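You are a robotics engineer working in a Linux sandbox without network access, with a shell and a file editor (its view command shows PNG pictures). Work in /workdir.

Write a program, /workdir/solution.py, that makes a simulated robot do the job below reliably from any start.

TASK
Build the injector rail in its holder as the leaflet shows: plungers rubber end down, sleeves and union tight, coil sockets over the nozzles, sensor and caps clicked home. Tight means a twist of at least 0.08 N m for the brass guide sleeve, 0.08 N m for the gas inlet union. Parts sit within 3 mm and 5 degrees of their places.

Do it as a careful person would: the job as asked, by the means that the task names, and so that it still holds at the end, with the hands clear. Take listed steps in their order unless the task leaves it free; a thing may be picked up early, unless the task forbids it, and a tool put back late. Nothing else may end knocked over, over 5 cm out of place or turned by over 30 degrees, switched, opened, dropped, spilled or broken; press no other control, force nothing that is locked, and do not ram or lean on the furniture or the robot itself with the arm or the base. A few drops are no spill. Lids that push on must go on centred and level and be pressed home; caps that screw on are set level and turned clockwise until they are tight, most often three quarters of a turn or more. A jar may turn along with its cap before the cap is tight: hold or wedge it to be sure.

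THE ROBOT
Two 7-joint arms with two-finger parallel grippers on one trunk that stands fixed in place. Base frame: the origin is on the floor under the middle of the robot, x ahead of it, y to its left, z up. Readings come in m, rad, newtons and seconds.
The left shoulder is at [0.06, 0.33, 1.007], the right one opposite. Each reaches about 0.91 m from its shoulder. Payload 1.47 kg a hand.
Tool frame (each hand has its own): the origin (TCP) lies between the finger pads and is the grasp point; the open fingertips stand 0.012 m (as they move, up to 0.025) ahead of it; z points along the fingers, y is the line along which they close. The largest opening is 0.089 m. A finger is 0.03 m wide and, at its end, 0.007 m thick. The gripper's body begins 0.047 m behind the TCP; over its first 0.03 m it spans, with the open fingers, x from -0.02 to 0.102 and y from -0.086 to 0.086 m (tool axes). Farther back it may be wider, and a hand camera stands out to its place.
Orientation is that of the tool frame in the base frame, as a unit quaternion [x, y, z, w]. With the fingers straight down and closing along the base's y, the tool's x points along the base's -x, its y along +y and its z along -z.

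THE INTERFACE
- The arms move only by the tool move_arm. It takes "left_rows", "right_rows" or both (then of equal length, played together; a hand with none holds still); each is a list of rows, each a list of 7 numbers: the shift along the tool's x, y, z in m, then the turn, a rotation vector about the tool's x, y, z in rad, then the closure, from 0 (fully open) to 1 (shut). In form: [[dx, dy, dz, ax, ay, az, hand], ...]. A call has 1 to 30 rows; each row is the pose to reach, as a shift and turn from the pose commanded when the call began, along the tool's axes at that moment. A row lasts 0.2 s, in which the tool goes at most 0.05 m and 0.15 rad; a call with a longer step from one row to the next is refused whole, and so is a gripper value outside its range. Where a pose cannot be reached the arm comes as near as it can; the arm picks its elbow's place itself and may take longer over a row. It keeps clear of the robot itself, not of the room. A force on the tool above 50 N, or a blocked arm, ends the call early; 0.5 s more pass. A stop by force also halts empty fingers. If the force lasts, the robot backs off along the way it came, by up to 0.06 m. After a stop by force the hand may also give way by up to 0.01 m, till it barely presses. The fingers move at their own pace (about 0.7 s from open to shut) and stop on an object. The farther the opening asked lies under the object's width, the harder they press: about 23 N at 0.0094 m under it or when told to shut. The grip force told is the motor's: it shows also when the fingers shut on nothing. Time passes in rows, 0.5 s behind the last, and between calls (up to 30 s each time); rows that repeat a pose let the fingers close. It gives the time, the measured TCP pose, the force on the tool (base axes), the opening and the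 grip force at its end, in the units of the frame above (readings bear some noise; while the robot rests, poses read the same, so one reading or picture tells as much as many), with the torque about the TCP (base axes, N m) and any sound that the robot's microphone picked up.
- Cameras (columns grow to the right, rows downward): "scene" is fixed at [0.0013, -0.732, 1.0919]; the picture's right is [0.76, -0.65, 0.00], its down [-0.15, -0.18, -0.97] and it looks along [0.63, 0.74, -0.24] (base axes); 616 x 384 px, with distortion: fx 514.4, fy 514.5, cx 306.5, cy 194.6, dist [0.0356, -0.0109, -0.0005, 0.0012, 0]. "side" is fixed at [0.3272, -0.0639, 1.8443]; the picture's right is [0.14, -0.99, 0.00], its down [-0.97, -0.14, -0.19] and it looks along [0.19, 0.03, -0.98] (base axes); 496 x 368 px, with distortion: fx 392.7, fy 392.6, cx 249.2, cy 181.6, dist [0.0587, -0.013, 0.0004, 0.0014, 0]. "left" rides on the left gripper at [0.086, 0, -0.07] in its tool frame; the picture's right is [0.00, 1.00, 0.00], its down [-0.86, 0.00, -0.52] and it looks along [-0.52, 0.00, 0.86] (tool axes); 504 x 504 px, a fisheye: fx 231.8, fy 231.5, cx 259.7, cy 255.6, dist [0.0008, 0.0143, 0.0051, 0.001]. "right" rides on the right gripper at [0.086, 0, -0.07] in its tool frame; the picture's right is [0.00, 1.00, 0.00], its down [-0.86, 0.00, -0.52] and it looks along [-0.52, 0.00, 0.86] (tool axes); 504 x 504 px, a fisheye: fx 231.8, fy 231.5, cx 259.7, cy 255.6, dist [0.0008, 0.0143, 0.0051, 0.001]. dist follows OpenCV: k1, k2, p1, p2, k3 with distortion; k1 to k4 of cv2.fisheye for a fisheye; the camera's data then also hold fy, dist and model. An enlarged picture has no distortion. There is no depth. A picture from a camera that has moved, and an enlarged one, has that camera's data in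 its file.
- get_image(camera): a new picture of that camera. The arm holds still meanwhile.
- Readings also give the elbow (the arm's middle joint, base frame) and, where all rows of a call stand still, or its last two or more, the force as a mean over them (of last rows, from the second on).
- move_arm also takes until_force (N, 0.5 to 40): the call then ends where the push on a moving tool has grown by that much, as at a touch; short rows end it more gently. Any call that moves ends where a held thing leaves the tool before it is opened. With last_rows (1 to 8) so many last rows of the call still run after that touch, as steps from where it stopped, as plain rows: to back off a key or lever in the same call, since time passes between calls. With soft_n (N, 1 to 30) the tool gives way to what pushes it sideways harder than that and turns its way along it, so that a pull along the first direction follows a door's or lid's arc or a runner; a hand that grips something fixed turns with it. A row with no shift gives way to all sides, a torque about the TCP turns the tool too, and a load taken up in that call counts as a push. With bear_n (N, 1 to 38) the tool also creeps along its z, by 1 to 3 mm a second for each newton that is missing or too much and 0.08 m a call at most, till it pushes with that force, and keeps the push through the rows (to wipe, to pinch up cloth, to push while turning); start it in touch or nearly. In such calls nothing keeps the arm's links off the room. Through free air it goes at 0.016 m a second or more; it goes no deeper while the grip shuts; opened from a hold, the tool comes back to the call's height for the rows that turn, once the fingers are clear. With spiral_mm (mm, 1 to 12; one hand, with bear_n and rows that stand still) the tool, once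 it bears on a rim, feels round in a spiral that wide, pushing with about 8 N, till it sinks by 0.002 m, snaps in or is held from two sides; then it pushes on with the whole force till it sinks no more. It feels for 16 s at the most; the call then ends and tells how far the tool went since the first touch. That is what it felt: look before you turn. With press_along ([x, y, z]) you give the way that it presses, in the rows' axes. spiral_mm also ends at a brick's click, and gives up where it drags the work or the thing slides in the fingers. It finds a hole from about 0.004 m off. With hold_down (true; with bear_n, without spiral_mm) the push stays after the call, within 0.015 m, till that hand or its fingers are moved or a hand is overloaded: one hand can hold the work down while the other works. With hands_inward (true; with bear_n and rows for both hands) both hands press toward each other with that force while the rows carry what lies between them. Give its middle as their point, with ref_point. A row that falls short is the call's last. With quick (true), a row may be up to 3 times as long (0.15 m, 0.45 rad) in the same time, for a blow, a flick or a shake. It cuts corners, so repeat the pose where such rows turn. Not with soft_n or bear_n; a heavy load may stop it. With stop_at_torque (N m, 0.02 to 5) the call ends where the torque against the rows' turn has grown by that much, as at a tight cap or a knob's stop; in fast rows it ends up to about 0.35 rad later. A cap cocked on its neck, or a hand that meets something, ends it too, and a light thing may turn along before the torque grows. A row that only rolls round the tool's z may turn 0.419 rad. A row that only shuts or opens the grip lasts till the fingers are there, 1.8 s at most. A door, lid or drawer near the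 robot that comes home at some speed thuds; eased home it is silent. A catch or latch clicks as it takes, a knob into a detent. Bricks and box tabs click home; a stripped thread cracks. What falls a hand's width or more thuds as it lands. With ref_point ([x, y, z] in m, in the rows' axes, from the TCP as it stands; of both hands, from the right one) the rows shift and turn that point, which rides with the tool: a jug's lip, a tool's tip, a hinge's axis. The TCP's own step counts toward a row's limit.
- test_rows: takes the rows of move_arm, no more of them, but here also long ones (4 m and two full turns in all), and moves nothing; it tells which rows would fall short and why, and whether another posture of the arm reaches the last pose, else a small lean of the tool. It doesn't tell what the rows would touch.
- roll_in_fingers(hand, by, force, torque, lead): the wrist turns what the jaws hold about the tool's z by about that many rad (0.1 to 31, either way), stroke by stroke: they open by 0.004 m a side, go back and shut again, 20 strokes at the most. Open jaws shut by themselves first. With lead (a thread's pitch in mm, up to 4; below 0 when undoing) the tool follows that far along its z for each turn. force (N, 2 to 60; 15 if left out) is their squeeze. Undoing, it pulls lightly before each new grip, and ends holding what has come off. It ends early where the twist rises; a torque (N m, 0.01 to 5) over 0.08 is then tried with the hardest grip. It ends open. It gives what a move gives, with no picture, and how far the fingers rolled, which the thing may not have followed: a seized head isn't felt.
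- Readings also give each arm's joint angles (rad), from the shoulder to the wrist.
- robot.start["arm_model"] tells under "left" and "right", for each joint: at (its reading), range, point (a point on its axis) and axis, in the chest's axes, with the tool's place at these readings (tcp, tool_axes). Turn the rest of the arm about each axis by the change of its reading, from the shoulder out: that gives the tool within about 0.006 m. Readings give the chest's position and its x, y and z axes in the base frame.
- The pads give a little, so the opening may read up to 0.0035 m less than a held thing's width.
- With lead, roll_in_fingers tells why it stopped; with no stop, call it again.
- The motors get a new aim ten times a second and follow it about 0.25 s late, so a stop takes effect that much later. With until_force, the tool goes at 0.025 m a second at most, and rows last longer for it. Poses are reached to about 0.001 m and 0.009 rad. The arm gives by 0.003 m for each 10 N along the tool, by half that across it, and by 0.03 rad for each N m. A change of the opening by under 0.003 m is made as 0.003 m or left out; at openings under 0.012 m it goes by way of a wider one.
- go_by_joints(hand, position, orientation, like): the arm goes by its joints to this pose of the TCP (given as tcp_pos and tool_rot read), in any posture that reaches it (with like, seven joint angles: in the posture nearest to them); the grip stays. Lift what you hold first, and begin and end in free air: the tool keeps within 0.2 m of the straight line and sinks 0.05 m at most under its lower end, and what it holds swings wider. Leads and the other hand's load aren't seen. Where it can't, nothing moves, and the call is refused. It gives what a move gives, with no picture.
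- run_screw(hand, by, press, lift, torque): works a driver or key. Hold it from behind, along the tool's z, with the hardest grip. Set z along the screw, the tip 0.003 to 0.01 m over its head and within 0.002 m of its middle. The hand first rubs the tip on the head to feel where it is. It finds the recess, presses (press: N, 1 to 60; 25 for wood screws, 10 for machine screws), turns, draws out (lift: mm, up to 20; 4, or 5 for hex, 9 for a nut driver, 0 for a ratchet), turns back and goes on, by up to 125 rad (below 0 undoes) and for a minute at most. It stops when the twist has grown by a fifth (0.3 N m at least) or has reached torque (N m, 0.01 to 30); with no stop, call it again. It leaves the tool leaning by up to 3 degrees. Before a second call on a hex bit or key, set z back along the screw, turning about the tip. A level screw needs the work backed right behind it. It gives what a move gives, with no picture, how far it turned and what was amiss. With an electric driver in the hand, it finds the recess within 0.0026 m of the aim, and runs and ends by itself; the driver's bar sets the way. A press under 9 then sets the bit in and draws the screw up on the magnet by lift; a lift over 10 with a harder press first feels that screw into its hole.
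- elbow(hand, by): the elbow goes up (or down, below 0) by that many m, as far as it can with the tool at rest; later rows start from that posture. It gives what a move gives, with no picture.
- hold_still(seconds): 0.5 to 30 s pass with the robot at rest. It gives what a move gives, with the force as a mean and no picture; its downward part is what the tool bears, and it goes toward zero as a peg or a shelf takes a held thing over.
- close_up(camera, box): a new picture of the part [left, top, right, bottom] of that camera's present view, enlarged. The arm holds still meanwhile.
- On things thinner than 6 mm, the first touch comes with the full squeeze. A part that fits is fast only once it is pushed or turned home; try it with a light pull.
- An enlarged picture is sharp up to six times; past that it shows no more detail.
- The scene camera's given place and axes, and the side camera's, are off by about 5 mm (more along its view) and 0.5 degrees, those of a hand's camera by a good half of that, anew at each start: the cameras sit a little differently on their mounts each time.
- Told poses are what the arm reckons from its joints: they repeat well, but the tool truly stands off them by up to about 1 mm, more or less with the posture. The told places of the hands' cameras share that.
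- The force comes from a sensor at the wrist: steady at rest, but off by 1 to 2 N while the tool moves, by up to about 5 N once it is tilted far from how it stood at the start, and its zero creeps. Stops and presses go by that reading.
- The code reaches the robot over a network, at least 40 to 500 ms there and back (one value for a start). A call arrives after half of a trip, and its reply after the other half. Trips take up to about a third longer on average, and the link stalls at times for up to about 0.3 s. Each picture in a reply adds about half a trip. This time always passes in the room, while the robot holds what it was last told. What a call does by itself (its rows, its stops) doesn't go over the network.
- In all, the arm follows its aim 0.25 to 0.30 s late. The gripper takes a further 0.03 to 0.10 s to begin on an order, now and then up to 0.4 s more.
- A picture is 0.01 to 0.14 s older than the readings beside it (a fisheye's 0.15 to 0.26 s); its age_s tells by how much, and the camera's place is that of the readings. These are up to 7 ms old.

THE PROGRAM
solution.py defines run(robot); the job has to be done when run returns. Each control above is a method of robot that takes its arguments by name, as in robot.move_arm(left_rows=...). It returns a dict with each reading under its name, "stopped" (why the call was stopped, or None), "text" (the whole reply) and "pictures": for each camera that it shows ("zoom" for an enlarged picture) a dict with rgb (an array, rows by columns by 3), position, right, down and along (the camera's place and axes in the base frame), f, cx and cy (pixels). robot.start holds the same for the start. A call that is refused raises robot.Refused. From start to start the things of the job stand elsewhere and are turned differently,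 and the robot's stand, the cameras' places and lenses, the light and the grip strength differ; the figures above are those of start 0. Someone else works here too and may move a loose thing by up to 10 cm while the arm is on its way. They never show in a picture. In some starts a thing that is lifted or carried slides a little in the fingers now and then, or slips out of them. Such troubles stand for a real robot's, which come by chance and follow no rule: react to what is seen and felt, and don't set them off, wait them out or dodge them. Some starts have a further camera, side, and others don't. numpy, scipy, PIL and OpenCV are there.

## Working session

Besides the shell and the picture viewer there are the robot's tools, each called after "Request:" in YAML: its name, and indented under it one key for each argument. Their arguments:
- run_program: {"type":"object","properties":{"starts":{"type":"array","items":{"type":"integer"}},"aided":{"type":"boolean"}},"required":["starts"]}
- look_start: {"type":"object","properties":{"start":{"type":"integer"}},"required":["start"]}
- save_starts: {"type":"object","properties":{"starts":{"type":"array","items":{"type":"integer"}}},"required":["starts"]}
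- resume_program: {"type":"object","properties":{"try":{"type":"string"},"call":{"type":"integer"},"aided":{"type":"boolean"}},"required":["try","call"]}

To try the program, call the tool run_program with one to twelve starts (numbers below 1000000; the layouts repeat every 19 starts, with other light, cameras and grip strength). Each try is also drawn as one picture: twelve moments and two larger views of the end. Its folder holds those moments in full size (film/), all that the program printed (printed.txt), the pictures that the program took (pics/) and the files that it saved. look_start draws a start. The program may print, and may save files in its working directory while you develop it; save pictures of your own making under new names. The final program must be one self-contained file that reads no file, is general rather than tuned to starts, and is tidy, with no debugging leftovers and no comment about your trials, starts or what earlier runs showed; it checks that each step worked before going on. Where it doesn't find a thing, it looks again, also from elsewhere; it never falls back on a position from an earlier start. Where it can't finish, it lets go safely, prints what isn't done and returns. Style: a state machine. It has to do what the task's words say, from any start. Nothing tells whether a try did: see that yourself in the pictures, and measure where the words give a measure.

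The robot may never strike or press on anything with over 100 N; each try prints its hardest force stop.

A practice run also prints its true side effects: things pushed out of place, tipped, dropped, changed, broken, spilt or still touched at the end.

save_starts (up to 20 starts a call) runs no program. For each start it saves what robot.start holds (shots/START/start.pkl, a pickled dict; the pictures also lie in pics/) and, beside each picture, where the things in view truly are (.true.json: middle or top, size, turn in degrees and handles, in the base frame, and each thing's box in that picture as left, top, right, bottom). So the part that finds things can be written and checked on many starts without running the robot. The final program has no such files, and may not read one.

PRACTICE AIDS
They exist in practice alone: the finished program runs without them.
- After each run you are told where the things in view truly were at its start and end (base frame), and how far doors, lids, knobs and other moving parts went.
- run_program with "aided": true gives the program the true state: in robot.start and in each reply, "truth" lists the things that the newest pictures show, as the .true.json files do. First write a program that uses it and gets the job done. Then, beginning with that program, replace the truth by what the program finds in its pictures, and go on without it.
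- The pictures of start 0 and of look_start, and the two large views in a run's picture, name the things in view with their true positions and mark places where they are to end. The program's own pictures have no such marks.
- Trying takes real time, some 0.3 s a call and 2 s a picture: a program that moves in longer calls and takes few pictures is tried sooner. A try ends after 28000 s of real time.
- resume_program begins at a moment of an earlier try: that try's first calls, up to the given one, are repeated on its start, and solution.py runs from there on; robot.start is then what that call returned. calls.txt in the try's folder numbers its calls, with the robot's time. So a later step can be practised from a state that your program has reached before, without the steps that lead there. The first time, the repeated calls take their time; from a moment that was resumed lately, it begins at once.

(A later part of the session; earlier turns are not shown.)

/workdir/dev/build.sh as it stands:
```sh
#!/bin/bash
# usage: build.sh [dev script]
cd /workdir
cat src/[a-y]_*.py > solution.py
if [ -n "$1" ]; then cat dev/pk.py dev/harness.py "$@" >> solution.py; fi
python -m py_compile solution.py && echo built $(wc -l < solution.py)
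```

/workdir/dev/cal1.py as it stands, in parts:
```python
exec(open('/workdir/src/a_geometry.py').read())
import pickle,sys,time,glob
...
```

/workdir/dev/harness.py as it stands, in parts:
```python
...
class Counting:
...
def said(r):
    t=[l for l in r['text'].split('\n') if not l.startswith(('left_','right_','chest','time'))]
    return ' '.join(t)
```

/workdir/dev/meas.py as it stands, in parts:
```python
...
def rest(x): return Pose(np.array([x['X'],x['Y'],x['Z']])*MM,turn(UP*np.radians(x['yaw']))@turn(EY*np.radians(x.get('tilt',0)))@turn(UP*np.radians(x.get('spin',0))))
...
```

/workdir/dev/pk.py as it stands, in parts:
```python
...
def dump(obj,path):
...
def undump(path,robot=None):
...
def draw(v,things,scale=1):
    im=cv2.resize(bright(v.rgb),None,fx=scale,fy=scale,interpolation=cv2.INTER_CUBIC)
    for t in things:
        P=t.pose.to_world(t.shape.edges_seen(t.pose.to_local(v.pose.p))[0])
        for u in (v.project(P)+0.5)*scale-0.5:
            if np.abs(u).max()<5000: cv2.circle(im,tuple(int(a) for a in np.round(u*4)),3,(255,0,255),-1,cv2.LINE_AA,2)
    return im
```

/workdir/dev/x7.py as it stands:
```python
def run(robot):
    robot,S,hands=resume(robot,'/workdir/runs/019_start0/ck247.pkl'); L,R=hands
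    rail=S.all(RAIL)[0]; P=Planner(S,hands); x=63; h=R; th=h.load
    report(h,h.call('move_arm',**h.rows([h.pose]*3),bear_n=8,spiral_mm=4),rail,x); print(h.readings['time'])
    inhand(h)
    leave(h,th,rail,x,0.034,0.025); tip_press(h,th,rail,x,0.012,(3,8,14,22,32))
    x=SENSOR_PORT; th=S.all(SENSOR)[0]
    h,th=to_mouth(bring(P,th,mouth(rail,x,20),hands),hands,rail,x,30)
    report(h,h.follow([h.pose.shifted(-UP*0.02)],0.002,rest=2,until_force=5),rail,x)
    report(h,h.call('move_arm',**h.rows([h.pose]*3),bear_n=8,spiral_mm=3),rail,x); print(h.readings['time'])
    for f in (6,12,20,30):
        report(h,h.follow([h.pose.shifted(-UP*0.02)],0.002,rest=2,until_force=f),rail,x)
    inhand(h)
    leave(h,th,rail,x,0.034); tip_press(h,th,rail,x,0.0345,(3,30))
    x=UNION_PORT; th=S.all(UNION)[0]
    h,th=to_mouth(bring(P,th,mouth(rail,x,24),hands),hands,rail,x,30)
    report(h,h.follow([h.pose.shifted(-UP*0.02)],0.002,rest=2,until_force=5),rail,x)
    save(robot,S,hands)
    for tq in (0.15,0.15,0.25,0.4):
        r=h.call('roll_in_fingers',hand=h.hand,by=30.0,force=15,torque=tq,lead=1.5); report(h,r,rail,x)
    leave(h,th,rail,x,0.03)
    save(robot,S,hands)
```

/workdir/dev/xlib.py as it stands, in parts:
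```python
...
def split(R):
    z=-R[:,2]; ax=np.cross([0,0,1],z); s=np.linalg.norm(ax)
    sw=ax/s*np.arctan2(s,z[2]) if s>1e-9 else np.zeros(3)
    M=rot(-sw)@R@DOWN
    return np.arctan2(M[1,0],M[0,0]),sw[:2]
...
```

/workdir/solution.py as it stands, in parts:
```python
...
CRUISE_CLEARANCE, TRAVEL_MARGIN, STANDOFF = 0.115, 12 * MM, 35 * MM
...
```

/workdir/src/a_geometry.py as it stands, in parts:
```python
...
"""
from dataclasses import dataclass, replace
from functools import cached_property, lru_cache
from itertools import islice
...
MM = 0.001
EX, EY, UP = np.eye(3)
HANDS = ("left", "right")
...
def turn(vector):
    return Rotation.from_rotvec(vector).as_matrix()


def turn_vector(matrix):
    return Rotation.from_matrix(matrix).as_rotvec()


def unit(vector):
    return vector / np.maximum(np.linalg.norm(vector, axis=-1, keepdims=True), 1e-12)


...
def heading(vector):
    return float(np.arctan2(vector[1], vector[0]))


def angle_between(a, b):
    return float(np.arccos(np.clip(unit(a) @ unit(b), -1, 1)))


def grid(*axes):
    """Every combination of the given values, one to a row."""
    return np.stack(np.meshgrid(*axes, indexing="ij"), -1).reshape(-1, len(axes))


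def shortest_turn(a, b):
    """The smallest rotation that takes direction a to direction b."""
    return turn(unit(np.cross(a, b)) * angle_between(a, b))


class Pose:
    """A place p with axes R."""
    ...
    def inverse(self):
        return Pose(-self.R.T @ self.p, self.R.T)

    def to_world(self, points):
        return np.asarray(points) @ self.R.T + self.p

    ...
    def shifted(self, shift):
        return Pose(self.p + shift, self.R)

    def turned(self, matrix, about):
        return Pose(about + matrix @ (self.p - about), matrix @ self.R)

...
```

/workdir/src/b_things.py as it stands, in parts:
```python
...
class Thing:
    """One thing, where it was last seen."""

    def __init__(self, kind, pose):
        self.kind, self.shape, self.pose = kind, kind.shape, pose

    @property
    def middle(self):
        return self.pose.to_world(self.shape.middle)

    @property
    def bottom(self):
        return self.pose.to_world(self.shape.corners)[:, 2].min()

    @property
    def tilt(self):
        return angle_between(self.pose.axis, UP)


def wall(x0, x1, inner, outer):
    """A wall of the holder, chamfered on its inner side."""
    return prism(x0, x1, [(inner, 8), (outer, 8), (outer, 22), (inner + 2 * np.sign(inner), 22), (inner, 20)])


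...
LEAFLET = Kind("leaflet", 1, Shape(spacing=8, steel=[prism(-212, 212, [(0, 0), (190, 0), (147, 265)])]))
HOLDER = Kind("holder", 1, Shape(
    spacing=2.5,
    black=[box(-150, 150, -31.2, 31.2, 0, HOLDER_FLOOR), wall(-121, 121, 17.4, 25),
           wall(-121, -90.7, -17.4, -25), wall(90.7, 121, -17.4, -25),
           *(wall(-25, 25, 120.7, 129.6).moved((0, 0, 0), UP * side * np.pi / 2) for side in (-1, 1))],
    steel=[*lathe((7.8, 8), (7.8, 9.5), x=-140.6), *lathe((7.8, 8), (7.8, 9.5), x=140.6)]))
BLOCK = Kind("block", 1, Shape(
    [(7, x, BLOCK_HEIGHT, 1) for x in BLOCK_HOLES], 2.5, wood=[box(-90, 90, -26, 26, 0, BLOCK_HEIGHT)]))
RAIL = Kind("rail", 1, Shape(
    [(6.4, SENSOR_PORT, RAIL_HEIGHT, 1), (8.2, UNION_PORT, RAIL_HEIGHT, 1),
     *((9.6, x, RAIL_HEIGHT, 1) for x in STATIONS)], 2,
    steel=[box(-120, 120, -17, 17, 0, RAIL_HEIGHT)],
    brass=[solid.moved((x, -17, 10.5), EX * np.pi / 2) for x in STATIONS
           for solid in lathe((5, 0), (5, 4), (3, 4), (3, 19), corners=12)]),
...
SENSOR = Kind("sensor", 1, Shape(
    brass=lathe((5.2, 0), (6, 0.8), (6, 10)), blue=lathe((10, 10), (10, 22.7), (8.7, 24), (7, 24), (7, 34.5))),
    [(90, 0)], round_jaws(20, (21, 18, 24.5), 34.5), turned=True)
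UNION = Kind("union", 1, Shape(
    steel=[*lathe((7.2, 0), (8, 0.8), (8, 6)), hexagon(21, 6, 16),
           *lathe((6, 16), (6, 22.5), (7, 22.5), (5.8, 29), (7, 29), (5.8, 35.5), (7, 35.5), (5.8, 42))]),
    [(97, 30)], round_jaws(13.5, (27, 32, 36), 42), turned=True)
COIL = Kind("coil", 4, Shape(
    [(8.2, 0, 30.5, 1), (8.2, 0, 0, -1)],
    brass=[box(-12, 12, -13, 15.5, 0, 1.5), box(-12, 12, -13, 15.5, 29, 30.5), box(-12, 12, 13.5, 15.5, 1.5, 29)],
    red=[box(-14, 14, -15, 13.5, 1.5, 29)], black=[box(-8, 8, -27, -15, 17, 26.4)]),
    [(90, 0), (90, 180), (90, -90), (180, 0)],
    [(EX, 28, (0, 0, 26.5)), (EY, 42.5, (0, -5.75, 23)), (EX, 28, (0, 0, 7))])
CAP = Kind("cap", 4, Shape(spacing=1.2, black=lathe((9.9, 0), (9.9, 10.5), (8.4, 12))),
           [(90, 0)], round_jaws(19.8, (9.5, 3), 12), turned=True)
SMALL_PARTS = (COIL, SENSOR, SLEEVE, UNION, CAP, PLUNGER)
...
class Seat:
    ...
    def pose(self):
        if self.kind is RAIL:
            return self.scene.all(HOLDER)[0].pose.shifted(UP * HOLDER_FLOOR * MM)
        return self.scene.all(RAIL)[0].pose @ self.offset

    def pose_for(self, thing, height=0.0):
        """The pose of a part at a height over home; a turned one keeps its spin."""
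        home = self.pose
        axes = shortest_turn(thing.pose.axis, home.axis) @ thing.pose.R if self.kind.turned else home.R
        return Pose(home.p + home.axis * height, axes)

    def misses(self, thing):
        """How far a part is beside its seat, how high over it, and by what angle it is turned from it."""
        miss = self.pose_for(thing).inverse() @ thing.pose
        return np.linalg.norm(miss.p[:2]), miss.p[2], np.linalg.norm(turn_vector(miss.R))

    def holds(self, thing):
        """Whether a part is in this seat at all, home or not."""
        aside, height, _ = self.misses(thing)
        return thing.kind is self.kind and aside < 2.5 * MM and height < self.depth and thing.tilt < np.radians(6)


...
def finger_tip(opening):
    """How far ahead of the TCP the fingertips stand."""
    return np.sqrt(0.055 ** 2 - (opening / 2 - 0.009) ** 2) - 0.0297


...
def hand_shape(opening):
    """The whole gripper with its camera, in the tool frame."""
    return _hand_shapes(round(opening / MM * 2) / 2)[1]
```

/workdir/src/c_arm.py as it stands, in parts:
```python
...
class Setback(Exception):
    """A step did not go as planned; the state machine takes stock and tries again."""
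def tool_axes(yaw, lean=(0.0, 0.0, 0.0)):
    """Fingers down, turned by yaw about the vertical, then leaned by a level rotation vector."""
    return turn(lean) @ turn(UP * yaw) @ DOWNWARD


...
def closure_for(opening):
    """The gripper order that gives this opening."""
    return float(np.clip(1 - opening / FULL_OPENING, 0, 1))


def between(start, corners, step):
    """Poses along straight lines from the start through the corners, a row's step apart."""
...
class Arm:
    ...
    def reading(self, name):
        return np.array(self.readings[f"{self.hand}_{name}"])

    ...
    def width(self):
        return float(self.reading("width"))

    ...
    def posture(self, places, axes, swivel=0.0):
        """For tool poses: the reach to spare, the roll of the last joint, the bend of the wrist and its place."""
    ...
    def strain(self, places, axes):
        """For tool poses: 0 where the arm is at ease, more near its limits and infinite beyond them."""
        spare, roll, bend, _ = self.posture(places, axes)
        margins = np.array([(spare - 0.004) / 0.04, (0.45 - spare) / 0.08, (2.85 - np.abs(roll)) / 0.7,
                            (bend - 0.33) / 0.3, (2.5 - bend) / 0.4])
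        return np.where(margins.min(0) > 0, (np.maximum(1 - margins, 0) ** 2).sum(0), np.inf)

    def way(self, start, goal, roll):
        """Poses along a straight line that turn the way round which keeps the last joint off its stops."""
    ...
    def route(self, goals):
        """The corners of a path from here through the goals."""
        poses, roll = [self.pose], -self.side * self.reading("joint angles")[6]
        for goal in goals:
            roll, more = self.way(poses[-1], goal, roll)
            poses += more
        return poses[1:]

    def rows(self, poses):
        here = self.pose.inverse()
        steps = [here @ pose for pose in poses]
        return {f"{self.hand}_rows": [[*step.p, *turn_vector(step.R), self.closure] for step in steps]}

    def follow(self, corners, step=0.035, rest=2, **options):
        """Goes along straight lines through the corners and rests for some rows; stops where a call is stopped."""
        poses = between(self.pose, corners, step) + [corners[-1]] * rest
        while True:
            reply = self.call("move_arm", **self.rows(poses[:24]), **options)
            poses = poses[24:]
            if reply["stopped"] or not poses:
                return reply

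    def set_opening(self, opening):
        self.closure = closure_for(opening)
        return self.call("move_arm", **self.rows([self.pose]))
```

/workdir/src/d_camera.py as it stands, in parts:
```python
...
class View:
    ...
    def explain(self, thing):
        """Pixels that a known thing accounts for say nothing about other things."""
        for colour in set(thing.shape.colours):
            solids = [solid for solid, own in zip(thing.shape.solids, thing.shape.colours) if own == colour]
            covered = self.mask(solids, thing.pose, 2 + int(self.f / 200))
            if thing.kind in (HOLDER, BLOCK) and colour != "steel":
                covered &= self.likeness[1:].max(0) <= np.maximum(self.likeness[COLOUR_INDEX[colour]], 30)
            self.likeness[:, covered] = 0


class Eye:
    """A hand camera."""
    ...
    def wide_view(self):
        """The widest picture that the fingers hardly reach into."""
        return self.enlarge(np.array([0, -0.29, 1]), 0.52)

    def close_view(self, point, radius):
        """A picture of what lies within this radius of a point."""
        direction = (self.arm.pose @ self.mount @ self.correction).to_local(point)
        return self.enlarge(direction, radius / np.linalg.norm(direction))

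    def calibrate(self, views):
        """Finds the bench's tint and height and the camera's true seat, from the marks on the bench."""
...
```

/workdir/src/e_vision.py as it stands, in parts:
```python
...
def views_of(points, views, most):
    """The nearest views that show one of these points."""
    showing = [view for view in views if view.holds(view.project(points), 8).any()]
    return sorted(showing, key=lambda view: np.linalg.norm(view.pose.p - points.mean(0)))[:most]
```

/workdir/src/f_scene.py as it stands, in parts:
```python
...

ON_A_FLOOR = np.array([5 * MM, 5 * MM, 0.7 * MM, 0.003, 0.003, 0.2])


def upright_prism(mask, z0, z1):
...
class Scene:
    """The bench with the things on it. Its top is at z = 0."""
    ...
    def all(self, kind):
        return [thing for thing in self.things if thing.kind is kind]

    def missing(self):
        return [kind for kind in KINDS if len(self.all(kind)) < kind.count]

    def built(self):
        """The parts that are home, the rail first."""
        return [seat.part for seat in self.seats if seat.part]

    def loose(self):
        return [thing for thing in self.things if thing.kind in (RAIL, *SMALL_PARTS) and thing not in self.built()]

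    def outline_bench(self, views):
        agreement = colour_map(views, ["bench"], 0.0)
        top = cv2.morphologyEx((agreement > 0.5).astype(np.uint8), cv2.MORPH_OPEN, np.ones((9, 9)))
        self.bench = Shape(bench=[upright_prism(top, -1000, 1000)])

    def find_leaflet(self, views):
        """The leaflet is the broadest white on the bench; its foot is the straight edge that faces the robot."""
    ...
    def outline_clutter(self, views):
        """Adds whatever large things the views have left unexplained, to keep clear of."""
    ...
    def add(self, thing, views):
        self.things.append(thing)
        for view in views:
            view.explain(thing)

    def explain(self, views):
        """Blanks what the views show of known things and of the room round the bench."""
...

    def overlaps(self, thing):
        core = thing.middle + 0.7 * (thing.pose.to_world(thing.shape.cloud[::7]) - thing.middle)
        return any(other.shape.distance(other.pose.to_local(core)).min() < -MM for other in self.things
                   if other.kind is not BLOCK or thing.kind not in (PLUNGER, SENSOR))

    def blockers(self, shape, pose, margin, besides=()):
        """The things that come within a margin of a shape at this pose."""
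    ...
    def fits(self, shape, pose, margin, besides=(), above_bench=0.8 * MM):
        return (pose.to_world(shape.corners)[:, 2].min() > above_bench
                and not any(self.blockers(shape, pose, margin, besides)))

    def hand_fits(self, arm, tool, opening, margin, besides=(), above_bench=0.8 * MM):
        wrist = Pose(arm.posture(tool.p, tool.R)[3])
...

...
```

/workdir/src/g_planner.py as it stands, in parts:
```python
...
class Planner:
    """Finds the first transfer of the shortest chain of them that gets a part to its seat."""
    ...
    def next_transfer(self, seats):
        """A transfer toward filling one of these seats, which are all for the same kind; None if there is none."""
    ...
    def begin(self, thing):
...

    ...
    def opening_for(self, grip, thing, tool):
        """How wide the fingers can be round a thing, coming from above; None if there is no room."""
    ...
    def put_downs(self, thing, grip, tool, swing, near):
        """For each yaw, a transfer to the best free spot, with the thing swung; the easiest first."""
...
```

```bash
cd /workdir; cat > src/h_hand.py <<'E'


# ---------------------------------------------------------------- what a hand can do

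CLEARANCES, TRAVEL_MARGIN = (0.065, 0.09, 0.115, 0.16), 12 * MM
SEEN, WELL_SEEN = 0.45, 0.72
IN_THE_FINGERS = np.array([1 * MM, 0.4 * MM, 1.5 * MM, 0.008, 0.04, 0.01])
BOLTED = np.array([2 * MM, 2 * MM, 1 * MM, 0.001, 0.001, 0.004])
PARK = (0.3, 0.52, 0.32, 1.3, 0, 0)
# Where the left hand goes to see its half of the bench: x, y, z, yaw and the lean about x and y. The right mirrors it.
SURVEY = (
    (0.40, 0.12, 0.28, 0.5, 0, 0), (0.55, 0.06, 0.28, 0.1, 0, 0), (0.62, 0.12, 0.28, 0.3, 0, -0.15),
    (0.68, 0.32, 0.28, 0.4, 0, -0.15), (0.64, 0.44, 0.28, 0.9, 0, 0), (0.45, 0.42, 0.28, 0.8, 0, 0),
    (0.46, 0.42, 0.24, 1.9, 0.35, 0), (0.42, 0.40, 0.28, 3.0, 0, 0), (0.55, 0.42, 0.28, 4.4, 0, 0),
    (0.50, 0.22, 0.24, 4.6, -0.35, 0), (0.42, 0.14, 0.28, 3.4, 0, 0), (0.45, 0.25, 0.24, 2.0, 0, 0.3),
    (0.52, 0.28, 0.28, 0.8, 0, 0))


class Lost(Setback):
    """A part is not where it was."""

    def __init__(self, thing, how):
        super().__init__(f"a {thing.kind.name} {how}")
        self.thing = thing


class Hand(Arm):
    """An arm at work in the scene, with its camera and the load that it holds."""

    def __init__(self, robot, hand, readings, scene):
        super().__init__(robot, hand, readings)
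        self.scene, self.eye = scene, Eye(self, robot.start["pictures"][hand])
        self.load = self.hold = self.load_width = None
        self.sounds = ""

    def call(self, control, **arguments):
        reply = super().call(control, **arguments)
        self.sounds += reply.get("heard") or ""
        if self.load:
            self.load.pose = self.pose @ self.hold
            if self.width < 0.6 * self.load_width:
                dropped, self.load = self.load, None
                raise Lost(dropped, "slipped out of the fingers")
        return reply

    # ------------------------------------------------------------ moving through free air

    def is_at(self, goal):
        miss = self.pose.inverse() @ goal
        return np.linalg.norm(miss.p) < 3 * MM and np.linalg.norm(turn_vector(miss.R)) < 0.03

    def go(self, *goals, step=0.045):
        reply = self.follow(self.route(goals), step)
        if not reply["stopped"] and not self.is_at(goals[-1]) and np.linalg.norm(self.pose.p - goals[-1].p) < 0.02:
            reply = self.follow(self.route(goals[-1:]), step)
        if reply["stopped"] or not self.is_at(goals[-1]):
            raise Setback(f"the {self.hand} hand did not get to its goal: {reply['stopped'] or 'out of reach'}")

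    def lowest(self, tool):
        """The height of the lowest point of the hand and its load at a tool pose."""
        corners = hand_shape(self.width).corners
        if self.load:
            corners = np.vstack([corners, self.hold.to_world(self.load.shape.corners)])
        return tool.to_world(corners)[:, 2].min()

    def raised(self, tool, clearance):
        """The pose over a tool pose that is so far clear of the bench, drawn in as far as the arm needs it."""
        tool = tool.shifted(UP * max(0.0, clearance - self.lowest(tool)))
        while self.posture(tool.p, tool.R)[0] < 0.005:
            tool = tool.shifted(unit((self.shoulder - tool.p) * (1, 1, 0)) * 3 * MM)
        return tool

    def clears(self, tool, margin=TRAVEL_MARGIN):
        return (self.scene.hand_fits(self, tool, self.width, margin, [self.load])
                and (not self.load or self.scene.fits(self.load.shape, tool @ self.hold, margin, [self.load])))

    def travel(self, goal):
        """Goes up, across and down to a goal, by way of the bench's near side where the leaflet is in the way."""
        here = self.pose
        if np.linalg.norm((goal.p - here.p)[:2]) < 8 * MM and np.linalg.norm(turn_vector(here.R.T @ goal.R)) < 0.2:
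            return self.go(goal)
        for drawn_in, clearance in grid((0, 0.06, 0.15, 0.25), CLEARANCES):
            up, over = (self.raised(pose, clearance) for pose in (here, goal))
            via = [end.shifted(-EX * np.clip(end.p[0] - 0.4, 0, drawn_in)) for end in (up, over) if drawn_in]
            poses = [up, *between(up, self.route([up, *via, over])[1:], 0.025)]
            if all(self.lowest(pose) > 0.8 * CLEARANCES[0] and self.clears(pose) for pose in poses):
                return self.go(up, *via, over, goal)
        raise Setback(f"the {self.hand} hand finds no free way")

    def station(self, x, y, z, yaw, lean_x, lean_y):
        return Pose((x, y * self.side, z), tool_axes(yaw * self.side, (lean_x * self.side, lean_y, 0)))

    def park(self):
        if not self.is_at(self.station(*PARK)):
            self.travel(self.station(*PARK))

    def rise(self, height):
        """Goes straight up, as far as the arm reaches."""
        self.follow([self.pose.shifted(UP * max(height, 0))], 0.015)

    # ------------------------------------------------------------ touching

    def feel(self, *goals, force, step=4 * MM):
        """Moves gently through the goals and tells whether a touch has ended the move."""
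        return bool(self.follow(goals, step, until_force=force)["stopped"])

    def spiral(self, force):
        """Feels round for the hole on whose rim the load bears, and pushes the load in."""
        self.call("move_arm", **self.rows([self.pose] * 3), bear_n=force, spiral_mm=3.5)

    def grasp(self, thing, grip):
        self.set_opening(0.0)
        if abs(self.width - grip.width(thing)) > 2.5 * MM:
            self.set_opening(grip.opening)
            raise Lost(thing, "is not between the fingers")
        hold = self.pose.inverse() @ thing.pose
        self.hold = hold.shifted(-EY * hold.to_world(thing.kind.jaws[grip.jaws][2])[1])
        self.load, self.load_width = thing, self.width

    def release(self, play):
        self.load = None
        self.set_opening(self.load_width + play)

    # ------------------------------------------------------------ looking

    def survey(self, shift):
        views = []
        for station in SURVEY:
            self.go(self.station(*station).shifted(shift))
            views.append(self.eye.wide_view())
        return views

    def views_round(self, spot, radius):
        """Pictures of the bench round a spot, from three sides or as near to them as the hand gets."""
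        inward, views = unit((self.shoulder - spot) * (1, 1, 0)), []
        for swing in (-1.3, 0, 1.3):
            tools = [Pose(spot * (1, 1, 0) + UP * 0.2 + inward * back, tool_axes(heading(inward) + swing))
                     for back in (*np.arange(0, 0.4, 0.02), -0.05, -0.1, -0.15)]
            for tool in islice((tool for tool in tools if self.strain(tool.p, tool.R) < 1 and self.clears(tool)), 1):
                self.travel(tool)
                views.append(self.eye.close_view(spot, radius))
        return views

    def look_at(self, thing, border=10 * MM):
        return self.eye.close_view(thing.middle, thing.shape.radius + border)

    def measure(self, thing, views, spread=ON_A_FLOOR, starts=None, axes=np.eye(3), reach=5 * MM):
        """Updates a thing's pose from the best of the starts, if the views show it; tells whether they do."""
        covers, best, best_share = [other for other in self.scene.things if other is not thing], None, 0.0
        for start in starts or [thing.pose]:
            fitted, share = fit_edges(Thing(thing.kind, start), views, spread, axes, reach, covers)
            if share > best_share + 0.02:
                best, best_share = fitted, share
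            if best_share > WELL_SEEN:
                break
        if best_share > SEEN:
            thing.pose = best.pose
        return best_share > SEEN

    def measure_load(self, views):
        """Finds how the load sits in the fingers now; it may have slid or swung between the pads."""
        tool, load = self.pose, self.load
        pads = tool.to_world(UP * (finger_tip(self.width) - 8 * MM))
        starts = [load.pose.turned(turn(tool.R[:, 1] * swing), pads).shifted(tool.axis * slide * MM)
                  for swing in (0, 0.2, -0.2) for slide in (0, 6, -6, 12)]
        if not self.measure(load, views, IN_THE_FINGERS, starts, tool.R, 4 * MM):
            raise Setback(f"the {load.kind.name} cannot be made out in the fingers")
        self.hold = tool.inverse() @ load.pose

    def measure_work(self, views):
        """Updates where the holder and all that is built in it stand, as this hand sees them."""
        work = [*self.scene.built(), *self.scene.all(HOLDER)]
        riders = [part for part in work[1:-1] if views_of(part.pose.to_world(part.shape.corners), views, 1)]
        covers = [thing for thing in self.scene.things if thing not in (work[0], *riders)]
        fitted, share = fit_edges(work[0], views, BOLTED, reach=5 * MM, covers=covers, riders=riders)
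        motion = fitted.pose @ work[0].pose.inverse()
        for thing in work if share > SEEN else ():
            thing.pose = motion @ thing.pose
        return share > SEEN
E
cat > src/i_job.py <<'E'


# ---------------------------------------------------------------- the job

TIGHTENING_TWIST, THREAD_PITCH = 0.13, 1.5
IN_A_SEAT = np.array([1 * MM, 1 * MM, 2 * MM, 0.02, 0.02, 0.2])
MOST_SETBACKS = 30


class State(Enum):
    SURVEY = auto()
    PLAN = auto()
    SEARCH = auto()
    APPROACH = auto()
    GRASP = auto()
    PUT_DOWN = auto()
    ALIGN = auto()
    INSERT = auto()
    FASTEN = auto()
    VERIFY = auto()
    RECOVER = auto()
    INSPECT = auto()
    FINISH = auto()
    DONE = auto()


class Job:
    """The state machine. Each state is a method of the same name, which gives the next state."""

    def __init__(self, robot):
        self.robot, self.scene, readings = robot, Scene(), dict(robot.start)
        self.hands = [Hand(robot, hand, readings, self.scene) for hand in HANDS]
        self.planner = Planner(self.scene, self.hands)
        self.state, self.hand = State.SURVEY, self.hands[0]
        self.transfer = self.last_seen = None
        self.fastened, self.setbacks, self.inspections = False, 0, 0

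    def advance(self):
        try:
            self.state = getattr(self, self.state.name.lower())()
        except (Setback, self.robot.Refused) as trouble:
            print(f"{self.state.name.lower()}: {trouble}")
            self.setbacks += 1
            if isinstance(trouble, Lost):
                self.scene.things.remove(trouble.thing)
                self.last_seen = trouble.thing.middle
            elif self.state in (State.APPROACH, State.GRASP):
                self.planner.banned.append((self.hand, self.transfer.grip.tool(self.transfer.thing)))
            elif self.state in (State.PUT_DOWN, State.ALIGN):
                self.planner.banned.append((self.hand, self.transfer.tool_at_goal))
            self.state = State.RECOVER if self.setbacks < MOST_SETBACKS else State.FINISH

    def use(self, hand):
        """Clears the bench for one hand."""
        if hand is not self.hand:
            self.hand.park()
            self.hand = hand

    # ------------------------------------------------------------ finding out what to do

    def survey(self):
        """Calibrates the cameras and finds all things on the bench."""
        scene, views = self.scene, []
        scene.things.clear()
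        for hand in self.hands:
            hand.park()
        for self.hand in self.hands:
            own = self.hand.survey(-0.015 * min(self.setbacks, 4) * EX)
            self.hand.park()
            self.hand.eye.calibrate(own)
            views += own
        scene.outline_bench(views)
        scene.find_leaflet(views)
        scene.explain(views)
        scene.search(views, (HOLDER, BLOCK, RAIL))
        scene.outline_clutter(views)
        scene.search(views, SMALL_PARTS)
        if not scene.all(HOLDER) or not scene.all(LEAFLET):
            scene.bench = None
            raise Setback("the holder or the leaflet is not to be seen")
        self.last_seen = scene.all(HOLDER)[0].middle
        return State.SEARCH

    def search(self):
        """Looks for missing parts, first where one was last seen and then ever farther from there."""
        spots = grid((0.42, 0.6, 0.78), np.arange(-0.45, 0.46, 0.18), [0.0])
        for spot in [self.last_seen * (1, 1, 0), *sorted(spots, key=lambda spot: np.linalg.norm(spot - self.last_seen))]:
            if not self.scene.missing():
                break
            self.use(min(self.hands, key=lambda hand: np.linalg.norm(spot - hand.shoulder) - 0.1 * (hand is self.hand)))
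            self.hand.closure = 0.0
            views = self.hand.views_round(spot, max(kind.shape.radius for kind in self.scene.missing()) + 0.12)
            self.scene.explain(views)
            self.scene.search_seats(views)
            self.scene.search(views, self.scene.missing())
        return State.PLAN

    def plan(self):
        """Chooses the next transfer for the first step of the leaflet that is not done."""
        seats = [seat for seat in self.scene.seats if not seat.part]
        if not seats:
            return State.INSPECT
        self.transfer = self.planner.next_transfer([seat for seat in seats if seat.kind is seats[0].kind])
        if self.transfer:
            return State.APPROACH
        if self.planner.banned:
            self.planner.banned.clear()
            return State.PLAN
        print(f"There is no way to bring a {seats[0].kind.name} to its seat.")
        return State.FINISH

    # ------------------------------------------------------------ taking a part and putting it down

    def approach(self):
        """Goes over the part and measures it and its neighbours afresh."""
        part, grip = self.transfer.thing, self.transfer.grip
        self.use(hand := grip.hand)
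        planned = grip.tool(part)
        hand.closure = closure_for(grip.opening)
        hand.travel(planned.shifted(UP * STANDOFF))
        neighbours = list(self.scene.blockers(hand_shape(grip.opening), planned, 8 * MM, [part]))
        views = [hand.look_at(part, 35 * MM if neighbours else 10 * MM)]
        if not hand.measure(part, views):
            raise Lost(part, "is not where it was")
        if any(thing.kind is HOLDER or thing in self.scene.built() for thing in neighbours):
            hand.measure_work(views)
        for thing in neighbours:
            if thing.kind is BLOCK or thing in self.scene.loose():
                hand.measure(thing, views)
        self.planner.begin(part)
        grip.opening = self.planner.opening_for(grip, part, grip.tool(part))
        return State.GRASP if grip.opening else State.PLAN

    def grasp(self):
        """Lowers the fingers round the part, shuts them and lifts it, unless it is in its seat already."""
        hand, part, grip, seat = self.hand, self.transfer.thing, self.transfer.grip, self.transfer.seat
        tool = grip.tool(part)
        hand.closure, hand.sounds = closure_for(grip.opening), ""
        hand.feel(tool.shifted(UP * 0.8 * STANDOFF), tool, force=6, step=5 * MM)
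        if not hand.is_at(tool):
            raise Setback(f"something is in the way of the fingers at a {part.kind.name}")
        if not hand.measure(part, [hand.look_at(part)]):
            raise Lost(part, "has moved")
        hand.grasp(part, grip)
        if seat and seat.holds(part):
            return State.INSERT
        hand.rise(STANDOFF)
        return State.ALIGN if seat else State.PUT_DOWN

    def put_down(self):
        """Sets the load on its spot on the bench, lets go and makes sure that it stays as it was set."""
        hand, part, goal = self.hand, self.hand.load, self.transfer.goal
        hand.travel(self.transfer.tool_at_goal.shifted(UP * 0.025))
        hand.measure_load([hand.look_at(part)])
        tool = hand.pose.turned(shortest_turn(part.pose.R @ goal.R[2], UP), part.middle)
        tool = tool.shifted(-UP * hand.lowest(tool))
        hand.feel(tool.shifted(UP * 8 * MM), tool.shifted(-UP * 3 * MM), force=4, step=3 * MM)
        if hand.lowest(hand.pose) > 3 * MM:
            raise Setback(f"something is in the way under a {part.kind.name}")
        hand.release(14 * MM)
        part.pose = part.pose.turned(shortest_turn(part.pose.R @ goal.R[2], UP), part.middle)
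        part.pose = part.pose.shifted(-UP * part.bottom)
        hand.rise(STANDOFF)
        if not hand.measure(part, [hand.look_at(part)]):
            raise Lost(part, "did not stay as it was set down")
        return State.PLAN

    # ------------------------------------------------------------ fitting a part

    def tool_over_seat(self, height):
        return self.transfer.seat.pose_for(self.hand.load, height) @ self.hand.hold.inverse()

    def views_of_seat(self):
        """Pictures of the part together with what it goes into."""
        hand, part, seat = self.hand, self.transfer.thing, self.transfer.seat
        mouth = seat.pose.p + UP * min(seat.depth, 16 * MM)
        views = [hand.eye.close_view((mouth + 2 * part.middle) / 3, part.shape.radius + 18 * MM)]
        if seat.kind is RAIL:
            views.append(hand.eye.close_view(mouth + hand.pose.R[:, 0] * 0.11, 0.045))
        return views

    def align(self):
        """Brings the load over its seat, correcting by the camera on the way down."""
        hand, seat = self.hand, self.transfer.seat
        hand.travel(self.transfer.tool_at_goal.shifted(UP * (seat.depth + HOVER)))
        for look in range(4):
            views = self.views_of_seat()
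            hand.measure_load(views)
            if not hand.measure_work(views):
                raise Setback(f"the seat of the {seat.name} cannot be made out")
            aside, _, angle = seat.misses(hand.load)
            if look and aside < 1.5 * MM and angle < np.radians(1.5):
                return State.INSERT
            tool = self.tool_over_seat(seat.depth + 5 * MM)
            hand.go(Pose((*tool.p[:2], max(tool.p[2], hand.pose.p[2])), tool.R), tool)
        raise Setback(f"the {seat.name} does not come to rest over its seat")

    def insert(self):
        """Lowers the load into its seat; where it catches on a rim, feels round for the way in."""
        hand, part, seat = self.hand, self.hand.load, self.transfer.seat
        start = self.tool_over_seat(min(seat.misses(part)[1], seat.depth + 2 * MM))
        touched = hand.feel(start, self.tool_over_seat(seat.slack - 4 * MM), force=5)
        tolerance = min(3 * MM, (seat.depth - seat.slack) / 4.5)
        for _ in range(3):
            if not touched or seat.misses(part)[1] > seat.slack + tolerance:
                hand.measure_load([hand.look_at(part)])
            if touched and seat.misses(part)[1] < seat.slack + tolerance:
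                return State.FASTEN
            if touched:
                hand.spiral(8)
                tolerance = max(tolerance, 2 * MM)
            touched = hand.feel(hand.pose.shifted(-UP * max(seat.misses(part)[1] - seat.slack + 4 * MM, 4 * MM)), force=5)
        raise Setback(f"the {seat.name} does not go in")

    def fasten(self):
        """Screws or clicks the part home, and lets go of it."""
        hand, part, seat = self.hand, self.hand.load, self.transfer.seat
        self.fastened = {"screw": self.screw_tight, "click": self.click_home, None: lambda: True}[seat.fastening]()
        hand.release(7 * MM)
        part.pose = seat.pose_for(part)
        hand.rise(part.top + 12 * MM - hand.lowest(hand.pose))
        return State.VERIFY

    def screw_tight(self):
        self.hand.load = None
        for twist in (TIGHTENING_TWIST, TIGHTENING_TWIST, 0.1):
            reply = self.hand.call("roll_in_fingers", hand=self.hand.hand, by=25.0, torque=twist, lead=THREAD_PITCH)
            if reply["stopped"]:
                return "rose" in reply["stopped"]
        return False

    def click_home(self):
        """Presses ever harder until the click is heard: first with the part held, then on its top."""
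        hand, part = self.hand, self.hand.load

        def press(*forces):
            for force in forces:
                if "snap" not in hand.sounds:
                    hand.feel(hand.pose.shifted(-UP * 0.02), force=force, step=2 * MM)
            return "snap" in hand.sounds

        if press(15, 22):
            return True
        hand.release(7 * MM)
        part.pose = self.transfer.seat.pose_for(part, self.transfer.seat.slack)
        hand.rise(part.top + 8 * MM - hand.lowest(hand.pose))
        hand.set_opening(0.0)
        hand.go(Pose((*part.middle[:2], part.top + finger_tip(0.0) + 4 * MM), hand.pose.R))
        clicked = press(15, 24, 33)
        hand.rise(8 * MM)
        return clicked

    def is_home(self, seat, part, views):
        """Measures a part in its seat and tells whether it sits as it should."""
        spins = (0, 0.35, 0.7) if seat.fastening == "screw" else (0,)
        starts = [seat.pose_for(part, height) @ Pose(R=turn(UP * spin)) for height in (0, 5 * MM) for spin in spins]
        if not self.hand.measure(part, views, IN_A_SEAT, starts, reach=4 * MM):
            seat.part = None
            raise Lost(part, "is not in its seat")
        aside, height, angle = seat.misses(part)
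        return aside < 2 * MM and abs(height) < 2 * MM and angle < np.radians(1 if seat.kind is RAIL else 3.5)

    def verify(self):
        part, seat = self.transfer.thing, self.transfer.seat
        views = self.views_of_seat()
        self.hand.measure_work(views)
        if not self.is_home(seat, part, views) or not self.fastened:
            raise Setback(f"the {seat.name} is not home")
        seat.take(part)
        return State.PLAN

    def inspect(self):
        """Looks over the finished rail; a part that does not sit as it should is fitted anew."""
        self.inspections += 1
        rail = self.scene.all(RAIL)[0]
        self.hand.closure = 0.0
        views = self.hand.views_round(rail.middle, rail.shape.radius)
        self.hand.measure_work(views)
        for seat in self.scene.seats:
            if seat.kind in (COIL, CAP, SENSOR, UNION) and not self.is_home(seat, seat.part, views):
                print(f"inspect: the {seat.name} has shifted")
                seat.part = None
        return State.PLAN if len(self.scene.built()) < len(self.scene.seats) and self.inspections < 3 else State.FINISH

    # ------------------------------------------------------------ when things go wrong, and at the end

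    def recover(self):
        """Backs off; a part that is still held goes back onto the bench for a fresh grip."""
        hand = self.hand
        hand.feel(hand.pose.shifted(UP * max(0.0, 0.1 - hand.lowest(hand.pose))), force=8, step=5 * MM)
        if self.scene.bench is None:
            return State.SURVEY
        if not hand.load:
            return State.SEARCH
        self.planner.begin(hand.load)
        swing = shortest_turn(hand.load.pose.R @ hand.load.nearest_rest.R[2], UP)
        self.transfer = next(self.planner.put_downs(hand.load, self.transfer.grip, hand.pose, swing, hand.load.middle), None)
        return State.PUT_DOWN if self.transfer else State.FINISH

    def finish(self):
        """Lets go safely, takes the hands clear and says what is not done."""
        hand = self.hand
        with suppress(Setback, self.robot.Refused):
            if hand.load:
                hand.feel(hand.pose.shifted(-UP * (hand.lowest(hand.pose) + 2 * MM)), force=4)
                hand.release(14 * MM)
                hand.rise(2 * STANDOFF)
        with suppress(Setback, self.robot.Refused):
            hand.park()
        undone = [seat.name for seat in self.scene.seats if not seat.part]
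        print("Not done: " + ", ".join(undone) if undone else "The injector rail is built.")
        return State.DONE
E
cat > src/z_run.py <<'E'


def run(robot):
    job = Job(robot)
    while job.state is not State.DONE:
        job.advance()
E
python - <<'E'
def sub(path,old,new):
    s=open(path).read(); assert old in s,(path,old); open(path,'w').write(s.replace(old,new))
sub('src/a_geometry.py',"from dataclasses import dataclass, replace\n","from contextlib import suppress\nfrom dataclasses import dataclass\nfrom enum import Enum, auto\n")
sub('src/b_things.py','''    @property
    def tilt(self):
        return angle_between(self.pose.axis, UP)
''','''    @property
    def top(self):
        return self.pose.to_world(self.shape.corners)[:, 2].max()

    @property
    def tilt(self):
        return angle_between(self.pose.axis, UP)

    @property
    def nearest_rest(self):
        """The way of resting that it is nearest to."""
        rests = self.kind.rests
        if self.kind.turned:
            spin = Pose(R=turn(UP * (np.pi - heading(self.pose.R[2]))))
            rests = [Pose(R=turn(EY * angle_between(rest.axis, UP))) @ spin for rest in rests]
        return max(rests, key=lambda rest: rest.R[2] @ self.pose.R[2])
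''')
sub('src/b_things.py','''    def holds(self, thing):''','''    def take(self, part):
        """Counts a part as home. The rail stays where it was measured; the others are centred on their places."""
        self.part, home = part, self.pose
        axes = shortest_turn(part.pose.axis, home.axis) @ part.pose.R
        part.pose = Pose((*part.pose.p[:2], home.p[2]) if self.kind is RAIL else home.p, axes)

    def holds(self, thing):''')
sub('src/f_scene.py','''    def overlaps(self, thing):''','''    def search_seats(self, views):
        """Adds missing parts that have fallen into an open seat of theirs."""
        first_open = next((seat.kind for seat in self.seats if not seat.part), None)
        for seat in self.seats:
            if seat.kind is first_open and seat.kind in self.missing() and not seat.part:
                guess = Thing(seat.kind, seat.pose.shifted(UP * seat.slack))
                thing, share = fit_edges(guess, views, IN_A_SEAT, covers=self.things)
                if share > 0.55 and not any(seat.holds(other) for other in self.loose()):
                    self.add(thing, views)

    def overlaps(self, thing):''')
sub('src/f_scene.py',"0.003, 0.003, 0.2])\n","0.003, 0.003, 0.2])\nIN_A_SEAT = np.array([1 * MM, 1 * MM, 2 * MM, 0.02, 0.02, 0.2])\n")
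sub('src/i_job.py',"IN_A_SEAT = np.array([1 * MM, 1 * MM, 2 * MM, 0.02, 0.02, 0.2])\n","")
sub('src/d_camera.py','if thing.kind in (HOLDER, BLOCK) and colour != "steel":','if (thing.kind, colour) in ((HOLDER, "black"), (BLOCK, "wood"), (RAIL, "steel")):')
sub('src/c_arm.py',"def follow(self, corners, step=0.035, rest=2, **options):","def follow(self, corners, step, **options):")
sub('src/c_arm.py',"[corners[-1]] * rest","[corners[-1]] * 2")
sub('src/c_arm.py',"and rests for some rows;","and comes to rest;")
E
cat > dev/trace.py <<'E'
LOG=open('trace.txt','a'); NSHOT=[0]; JOB=[None]; LAST=[]
def log(*a): print(*a,file=LOG,flush=True)
def show(p): return '%s %s'%(p.p/MM,np.degrees(turn_vector(p.R)))
_fit=fit_edges
def fit_edges(thing,views,*a,**k):
    r=_fit(thing,views,*a,**k); LAST.append(r); return r
def shot(views,things,name):
    for v in views[:3]:
        cv2.imwrite('%04d_%s_%s.jpg'%(JOB[0].robot.n,name,NSHOT[0]),cv2.cvtColor(draw(v,things),cv2.COLOR_RGB2BGR),[1,85]); NSHOT[0]+=1
_measure=Hand.measure
def measure(s,thing,views,*a,**k):
    LAST.clear(); old=Thing(thing.kind,thing.pose); r=_measure(s,thing,views,*a,**k); best=max(LAST,key=lambda x:x[1])
    log('    measure',thing.kind.name,'load' if thing is s.load else '','share %.2f'%best[1],'n',len(LAST),'first %.2f'%LAST[0][1],'d',(thing.middle-old.middle)@s.pose.R/MM,np.degrees(turn_vector(thing.pose.R@old.pose.R.T))@s.pose.R)
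    shot(views,[best[0]],JOB[0].state.name.lower()+'_'+thing.kind.name); return r
Hand.measure=measure
_work=Hand.measure_work
def measure_work(s,views):
    LAST.clear(); H=s.scene.all(HOLDER)[0]; old=H.pose; r=_work(s,views); log('    work share %.2f'%LAST[0][1],show(old.inverse()@H.pose))
    if not r: shot(views,s.scene.built() or [H],'workfail')
    return r
Hand.measure_work=measure_work
_call=Hand.call
def call(s,control,**a):
    try: return _call(s,control,**a)
    finally:
        r=s.readings; j=JOB[0]; t=said(r).split('] ',1)[-1] if 'joints allow' in said(r) else said(r)
        t=re.sub(r'stopped in row \d+ \(\w+ hand\): the force on the tool changed.*tool got','TOUCH',re.sub(r'\w+ joints allow.*?\]','',t))
        seat=j.transfer.seat if j.transfer else None
        if len(t.strip())>16 or 'TOUCH' in t or 'heard' in t or j.state in(State.INSERT,State.FASTEN):
            log('    ',j.robot.n,control,{k:v for k,v in a.items() if not k.endswith('rows') and k!='hand'},t[:260],'w%.1f'%(s.width/MM),s.reading('wrist_force'),show(seat.pose_for(s.load).inverse()@s.load.pose) if seat and s.load else '')
Hand.call=call
_search=Scene.search
def search(s,views,kinds):
    n=len(s.things); _search(s,views,kinds)
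    if JOB[0].state is State.SEARCH: log('    found',[(t.kind.name,t.middle,round(np.degrees(t.tilt))) for t in s.things[n:]]); shot(views,s.things[n:],'search')
Scene.search=search
import re,builtins
def print(*a,**k):
    builtins.print(*a,**k)
    if 'file' not in k: builtins.print('!!',*a,file=LOG,flush=True)
def run(robot):
    t0=time.time()
    if 'arm_model' in robot.start and robot.start['time']==0 or not RESUME: job=Job(Counting(robot))
    else:
        job=undump(RESUME,Counting(robot,int(RESUME.split('ck')[-1][:-4]))); job.hands[0].readings.update(robot.start)
    JOB[0]=job
    while job.state is not State.DONE:
        if job.state in(State.PLAN,State.SEARCH,State.ALIGN,State.INSERT,State.RECOVER): dump(job,'ck%d.pkl'%job.robot.n)
        tr=job.transfer
        log(job.state.name,'call',job.robot.n,'t %.0f real %.0f'%(job.hand.readings['time'],time.time()-t0),*([tr.thing.kind.name,tr.thing.middle,'tilt %.0f'%np.degrees(tr.thing.tilt),tr.grip.hand.hand,'jaws',tr.grip.jaws,'lean %.0f'%np.degrees(tr.grip.lean),'open %.1f'%(tr.grip.opening/MM),'->',tr.seat.name if tr.seat else tr.goal.p] if job.state is State.APPROACH else []))
        job.advance()
        if job.setbacks>DEV_MOST or STOP(job): print('dev stop'); break
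    print('real %.0f s, cpu %.0f s'%(time.time()-t0,time.process_time()))
E
cat > dev/b.sh <<'E'
#!/bin/bash
# b.sh [resume pickle] [stop expr] [most setbacks]
cd /workdir; echo "RESUME='$1'; DEV_MOST=${3:-8}
def STOP(job): return ${2:-False}" > /tmp/opts.py; dev/build.sh /tmp/opts.py dev/trace.py
E
chmod +x dev/b.sh; dev/b.sh
```

```text
built 1960
```

Request:
run_program:
  starts: [0]

```text
start 0: the program ran to its end; ended at 1153 s after 445 calls; force stops 0; side effects: ir inlet is still touched; picture: runs/021_start0/film.png
truly, at the start (base frame, m): injector rail middle [0.556, -0.151, 0.755], turned 10.0 degrees; injector plunger middle [0.583, 0.321, 0.758], turned 164.0 degrees; injector coil middle [0.654, 0.348, 0.755], turned 4.0 degrees; injector plunger middle [0.753, 0.324, 0.768], turned -93.0 degrees; injector coil middle [0.539, 0.23, 0.755], turned 92.0 degrees; injector plunger middle [0.751, 0.288, 0.768], turned -93.0 degrees; injector coil middle [0.744, -0.369, 0.755], turned -18.0 degrees; injector plunger middle [0.653, 0.231, 0.758], turned 112.0 degrees; injector coil middle [0.49, -0.288, 0.755], turned 179.0 degrees; brass guide sleeve middle [0.742, -0.242, 0.75], turned 157.0 degrees; coil retaining cap middle [0.456, 0.183, 0.746], turned -43.0 degrees; brass guide sleeve middle [0.532, -0.231, 0.75], turned -177.0 degrees; coil retaining cap middle [0.611, 0.035, 0.746], turned -103.0 degrees; brass guide sleeve middle [0.646, -0.354, 0.75], turned 20.0 degrees; coil retaining cap middle [0.534, 0.089, 0.746], turned 132.0 degrees; brass guide sleeve middle [0.815, -0.146, 0.75], turned 180.0 degrees
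truly, at the end (base frame, m): injector rail middle [0.676, 0.05, 0.763], turned -90.0 degrees; injector plunger middle [0.685, -0.013, 0.78], turned 162.0 degrees; injector coil middle [0.654, 0.348, 0.755], turned 4.0 degrees; injector plunger middle [0.685, 0.029, 0.78], turned -97.0 degrees; injector coil middle [0.539, 0.23, 0.755], turned 92.0 degrees; injector plunger middle [0.685, 0.071, 0.78], turned -90.0 degrees; injector coil middle [0.744, -0.369, 0.755], turned -18.0 degrees; injector plunger middle [0.685, 0.113, 0.78], turned 119.0 degrees; injector coil middle [0.49, -0.288, 0.755], turned 179.0 degrees; brass guide sleeve middle [0.685, 0.113, 0.799], turned -30.0 degrees; coil retaining cap middle [0.456, 0.183, 0.746], turned -43.0 degrees; brass guide sleeve middle [0.685, 0.071, 0.799], turned 60.0 degrees; coil retaining cap middle [0.611, 0.035, 0.746], turned -103.0 degrees; brass guide sleeve middle [0.685, 0.029, 0.799], turned 105.0 degrees; coil retaining cap middle [0.534, 0.089, 0.746], turned 132.0 degrees; brass guide sleeve middle [0.685, -0.013, 0.799], turned 2.0 degrees
put_down: the right hand did not get to its goal: out of reach
align: the seat of the union cannot be made out
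align: the seat of the union cannot be made out
align: the right hand did not get to its goal: out of reach
align: the right hand did not get to its goal: out of reach
align: the seat of the union cannot be made out
align: the seat of the union cannot be made out
align: the right hand did not get to its goal: out of reach
align: the right hand did not get to its goal: out of reach
dev stop
real 635 s, cpu 51 s
```

```bash
cd /workdir; cat > dev/tr.sh <<'E'
#!/bin/bash
# tr.sh run from to : trace between two call numbers
awk -v a=$2 -v b=$3 '/^[A-Z_]+ call/{c=$3} c>=a && c<=b' /workdir/runs/$1*/trace.txt | cut -c1-${4:-230}
E
chmod +x dev/tr.sh; grep -n "^!!\|^APPROACH" runs/021_start0/trace.txt | cut -c1-170
```

```text
4:APPROACH call 56 t 104 real 73 rail [ 0.55 -0.14  0.01] tilt 0 left jaws 0 lean 0 open 48.0 -> rail
22:APPROACH call 74 t 159 real 103 plunger [0.65 0.23 0.02] tilt 0 left jaws 0 lean 0 open 26.0 -> plunger A
43:APPROACH call 91 t 200 real 128 plunger [0.75 0.29 0.03] tilt 0 left jaws 0 lean 0 open 26.0 -> plunger B
61:APPROACH call 105 t 222 real 139 plunger [0.75 0.32 0.03] tilt 0 left jaws 0 lean 0 open 26.0 -> plunger C
79:APPROACH call 119 t 244 real 151 plunger [0.58 0.32 0.02] tilt 0 left jaws 0 lean 0 open 26.0 -> plunger D
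101:APPROACH call 137 t 271 real 167 sleeve [ 0.82 -0.15  0.01] tilt 96 right jaws 0 lean 65 open 30.0 -> [ 0.5  -0.02  0.  ]
111:APPROACH call 151 t 305 real 183 sleeve [ 0.5  -0.02  0.02] tilt 0 right jaws 0 lean 0 open 30.0 -> sleeve D
131:APPROACH call 167 t 408 real 235 sleeve [ 0.75 -0.24  0.01] tilt 96 right jaws 0 lean 55 open 30.0 -> [ 0.5  -0.02  0.  ]
140:APPROACH call 179 t 433 real 247 sleeve [ 0.5  -0.02  0.02] tilt 0 left jaws 0 lean 0 open 30.0 -> sleeve A
159:APPROACH call 195 t 537 real 300 sleeve [ 0.54 -0.23  0.01] tilt 96 left jaws 0 lean -35 open 30.0 -> [ 0.54 -0.08  0.  ]
169:APPROACH call 208 t 563 real 313 sleeve [ 0.54 -0.08  0.02] tilt 0 left jaws 0 lean 0 open 30.0 -> sleeve B
189:APPROACH call 224 t 668 real 368 sleeve [ 0.64 -0.36  0.01] tilt 95 right jaws 0 lean 0 open 30.0 -> [ 0.48 -0.03  0.01]
198:APPROACH call 237 t 695 real 382 sleeve [ 0.5  -0.02  0.01] tilt 96 right jaws 3 lean -30 open 30.0 -> [ 0.5  -0.02  0.  ]
207:APPROACH call 249 t 718 real 394 sleeve [ 0.5  -0.02  0.02] tilt 0 left jaws 0 lean 0 open 30.0 -> sleeve C
227:APPROACH call 267 t 831 real 451 sensor [0.65 0.44 0.01] tilt 90 left jaws 2 lean -25 open 34.0 -> [0.52 0.   0.  ]
236:APPROACH call 280 t 858 real 463 sensor [0.52 0.   0.02] tilt 0 left jaws 0 lean 0 open 34.0 -> sensor
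259:APPROACH call 299 t 897 real 490 union [ 0.75 -0.17  0.01] tilt 97 right jaws 2 lean 10 open 27.5 -> [ 0.47 -0.02  0.01]
267:APPROACH call 313 t 928 real 507 union [ 0.48 -0.04  0.01] tilt 97 right jaws 1 lean 55 open 27.5 -> [ 0.48 -0.04  0.  ]
273:!! put_down: the right hand did not get to its goal: out of reach
280:APPROACH call 328 t 959 real 522 union [ 0.5  -0.06  0.02] tilt 0 right jaws 0 lean 0 open 27.5 -> union
289:!! align: the seat of the union cannot be made out
296:APPROACH call 345 t 988 real 540 union [ 0.56 -0.06  0.02] tilt 0 right jaws 0 lean 0 open 27.5 -> union
303:!! align: the seat of the union cannot be made out
310:APPROACH call 360 t 1013 real 554 union [ 0.56 -0.06  0.02] tilt 0 right jaws 0 lean 0 open 27.5 -> union
315:!! align: the right hand did not get to its goal: out of reach
322:APPROACH call 375 t 1038 real 567 union [ 0.56 -0.06  0.02] tilt 0 right jaws 0 lean 0 open 27.5 -> union
327:!! align: the right hand did not get to its goal: out of reach
334:APPROACH call 390 t 1063 real 581 union [ 0.56 -0.06  0.02] tilt 0 right jaws 0 lean 0 open 27.5 -> union
341:!! align: the seat of the union cannot be made out
348:APPROACH call 405 t 1088 real 596 union [ 0.56 -0.06  0.02] tilt 0 right jaws 0 lean 0 open 27.5 -> union
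357:!! align: the seat of the union cannot be made out
364:APPROACH call 422 t 1114 real 614 union [ 0.56 -0.06  0.02] tilt 0 right jaws 0 lean 0 open 27.5 -> union
369:!! align: the right hand did not get to its goal: out of reach
376:APPROACH call 437 t 1140 real 628 union [ 0.56 -0.06  0.02] tilt 0 right jaws 0 lean 0 open 27.5 -> union
381:!! align: the right hand did not get to its goal: out of reach
382:!! dev stop
383:!! real 635 s, cpu 51 s
```

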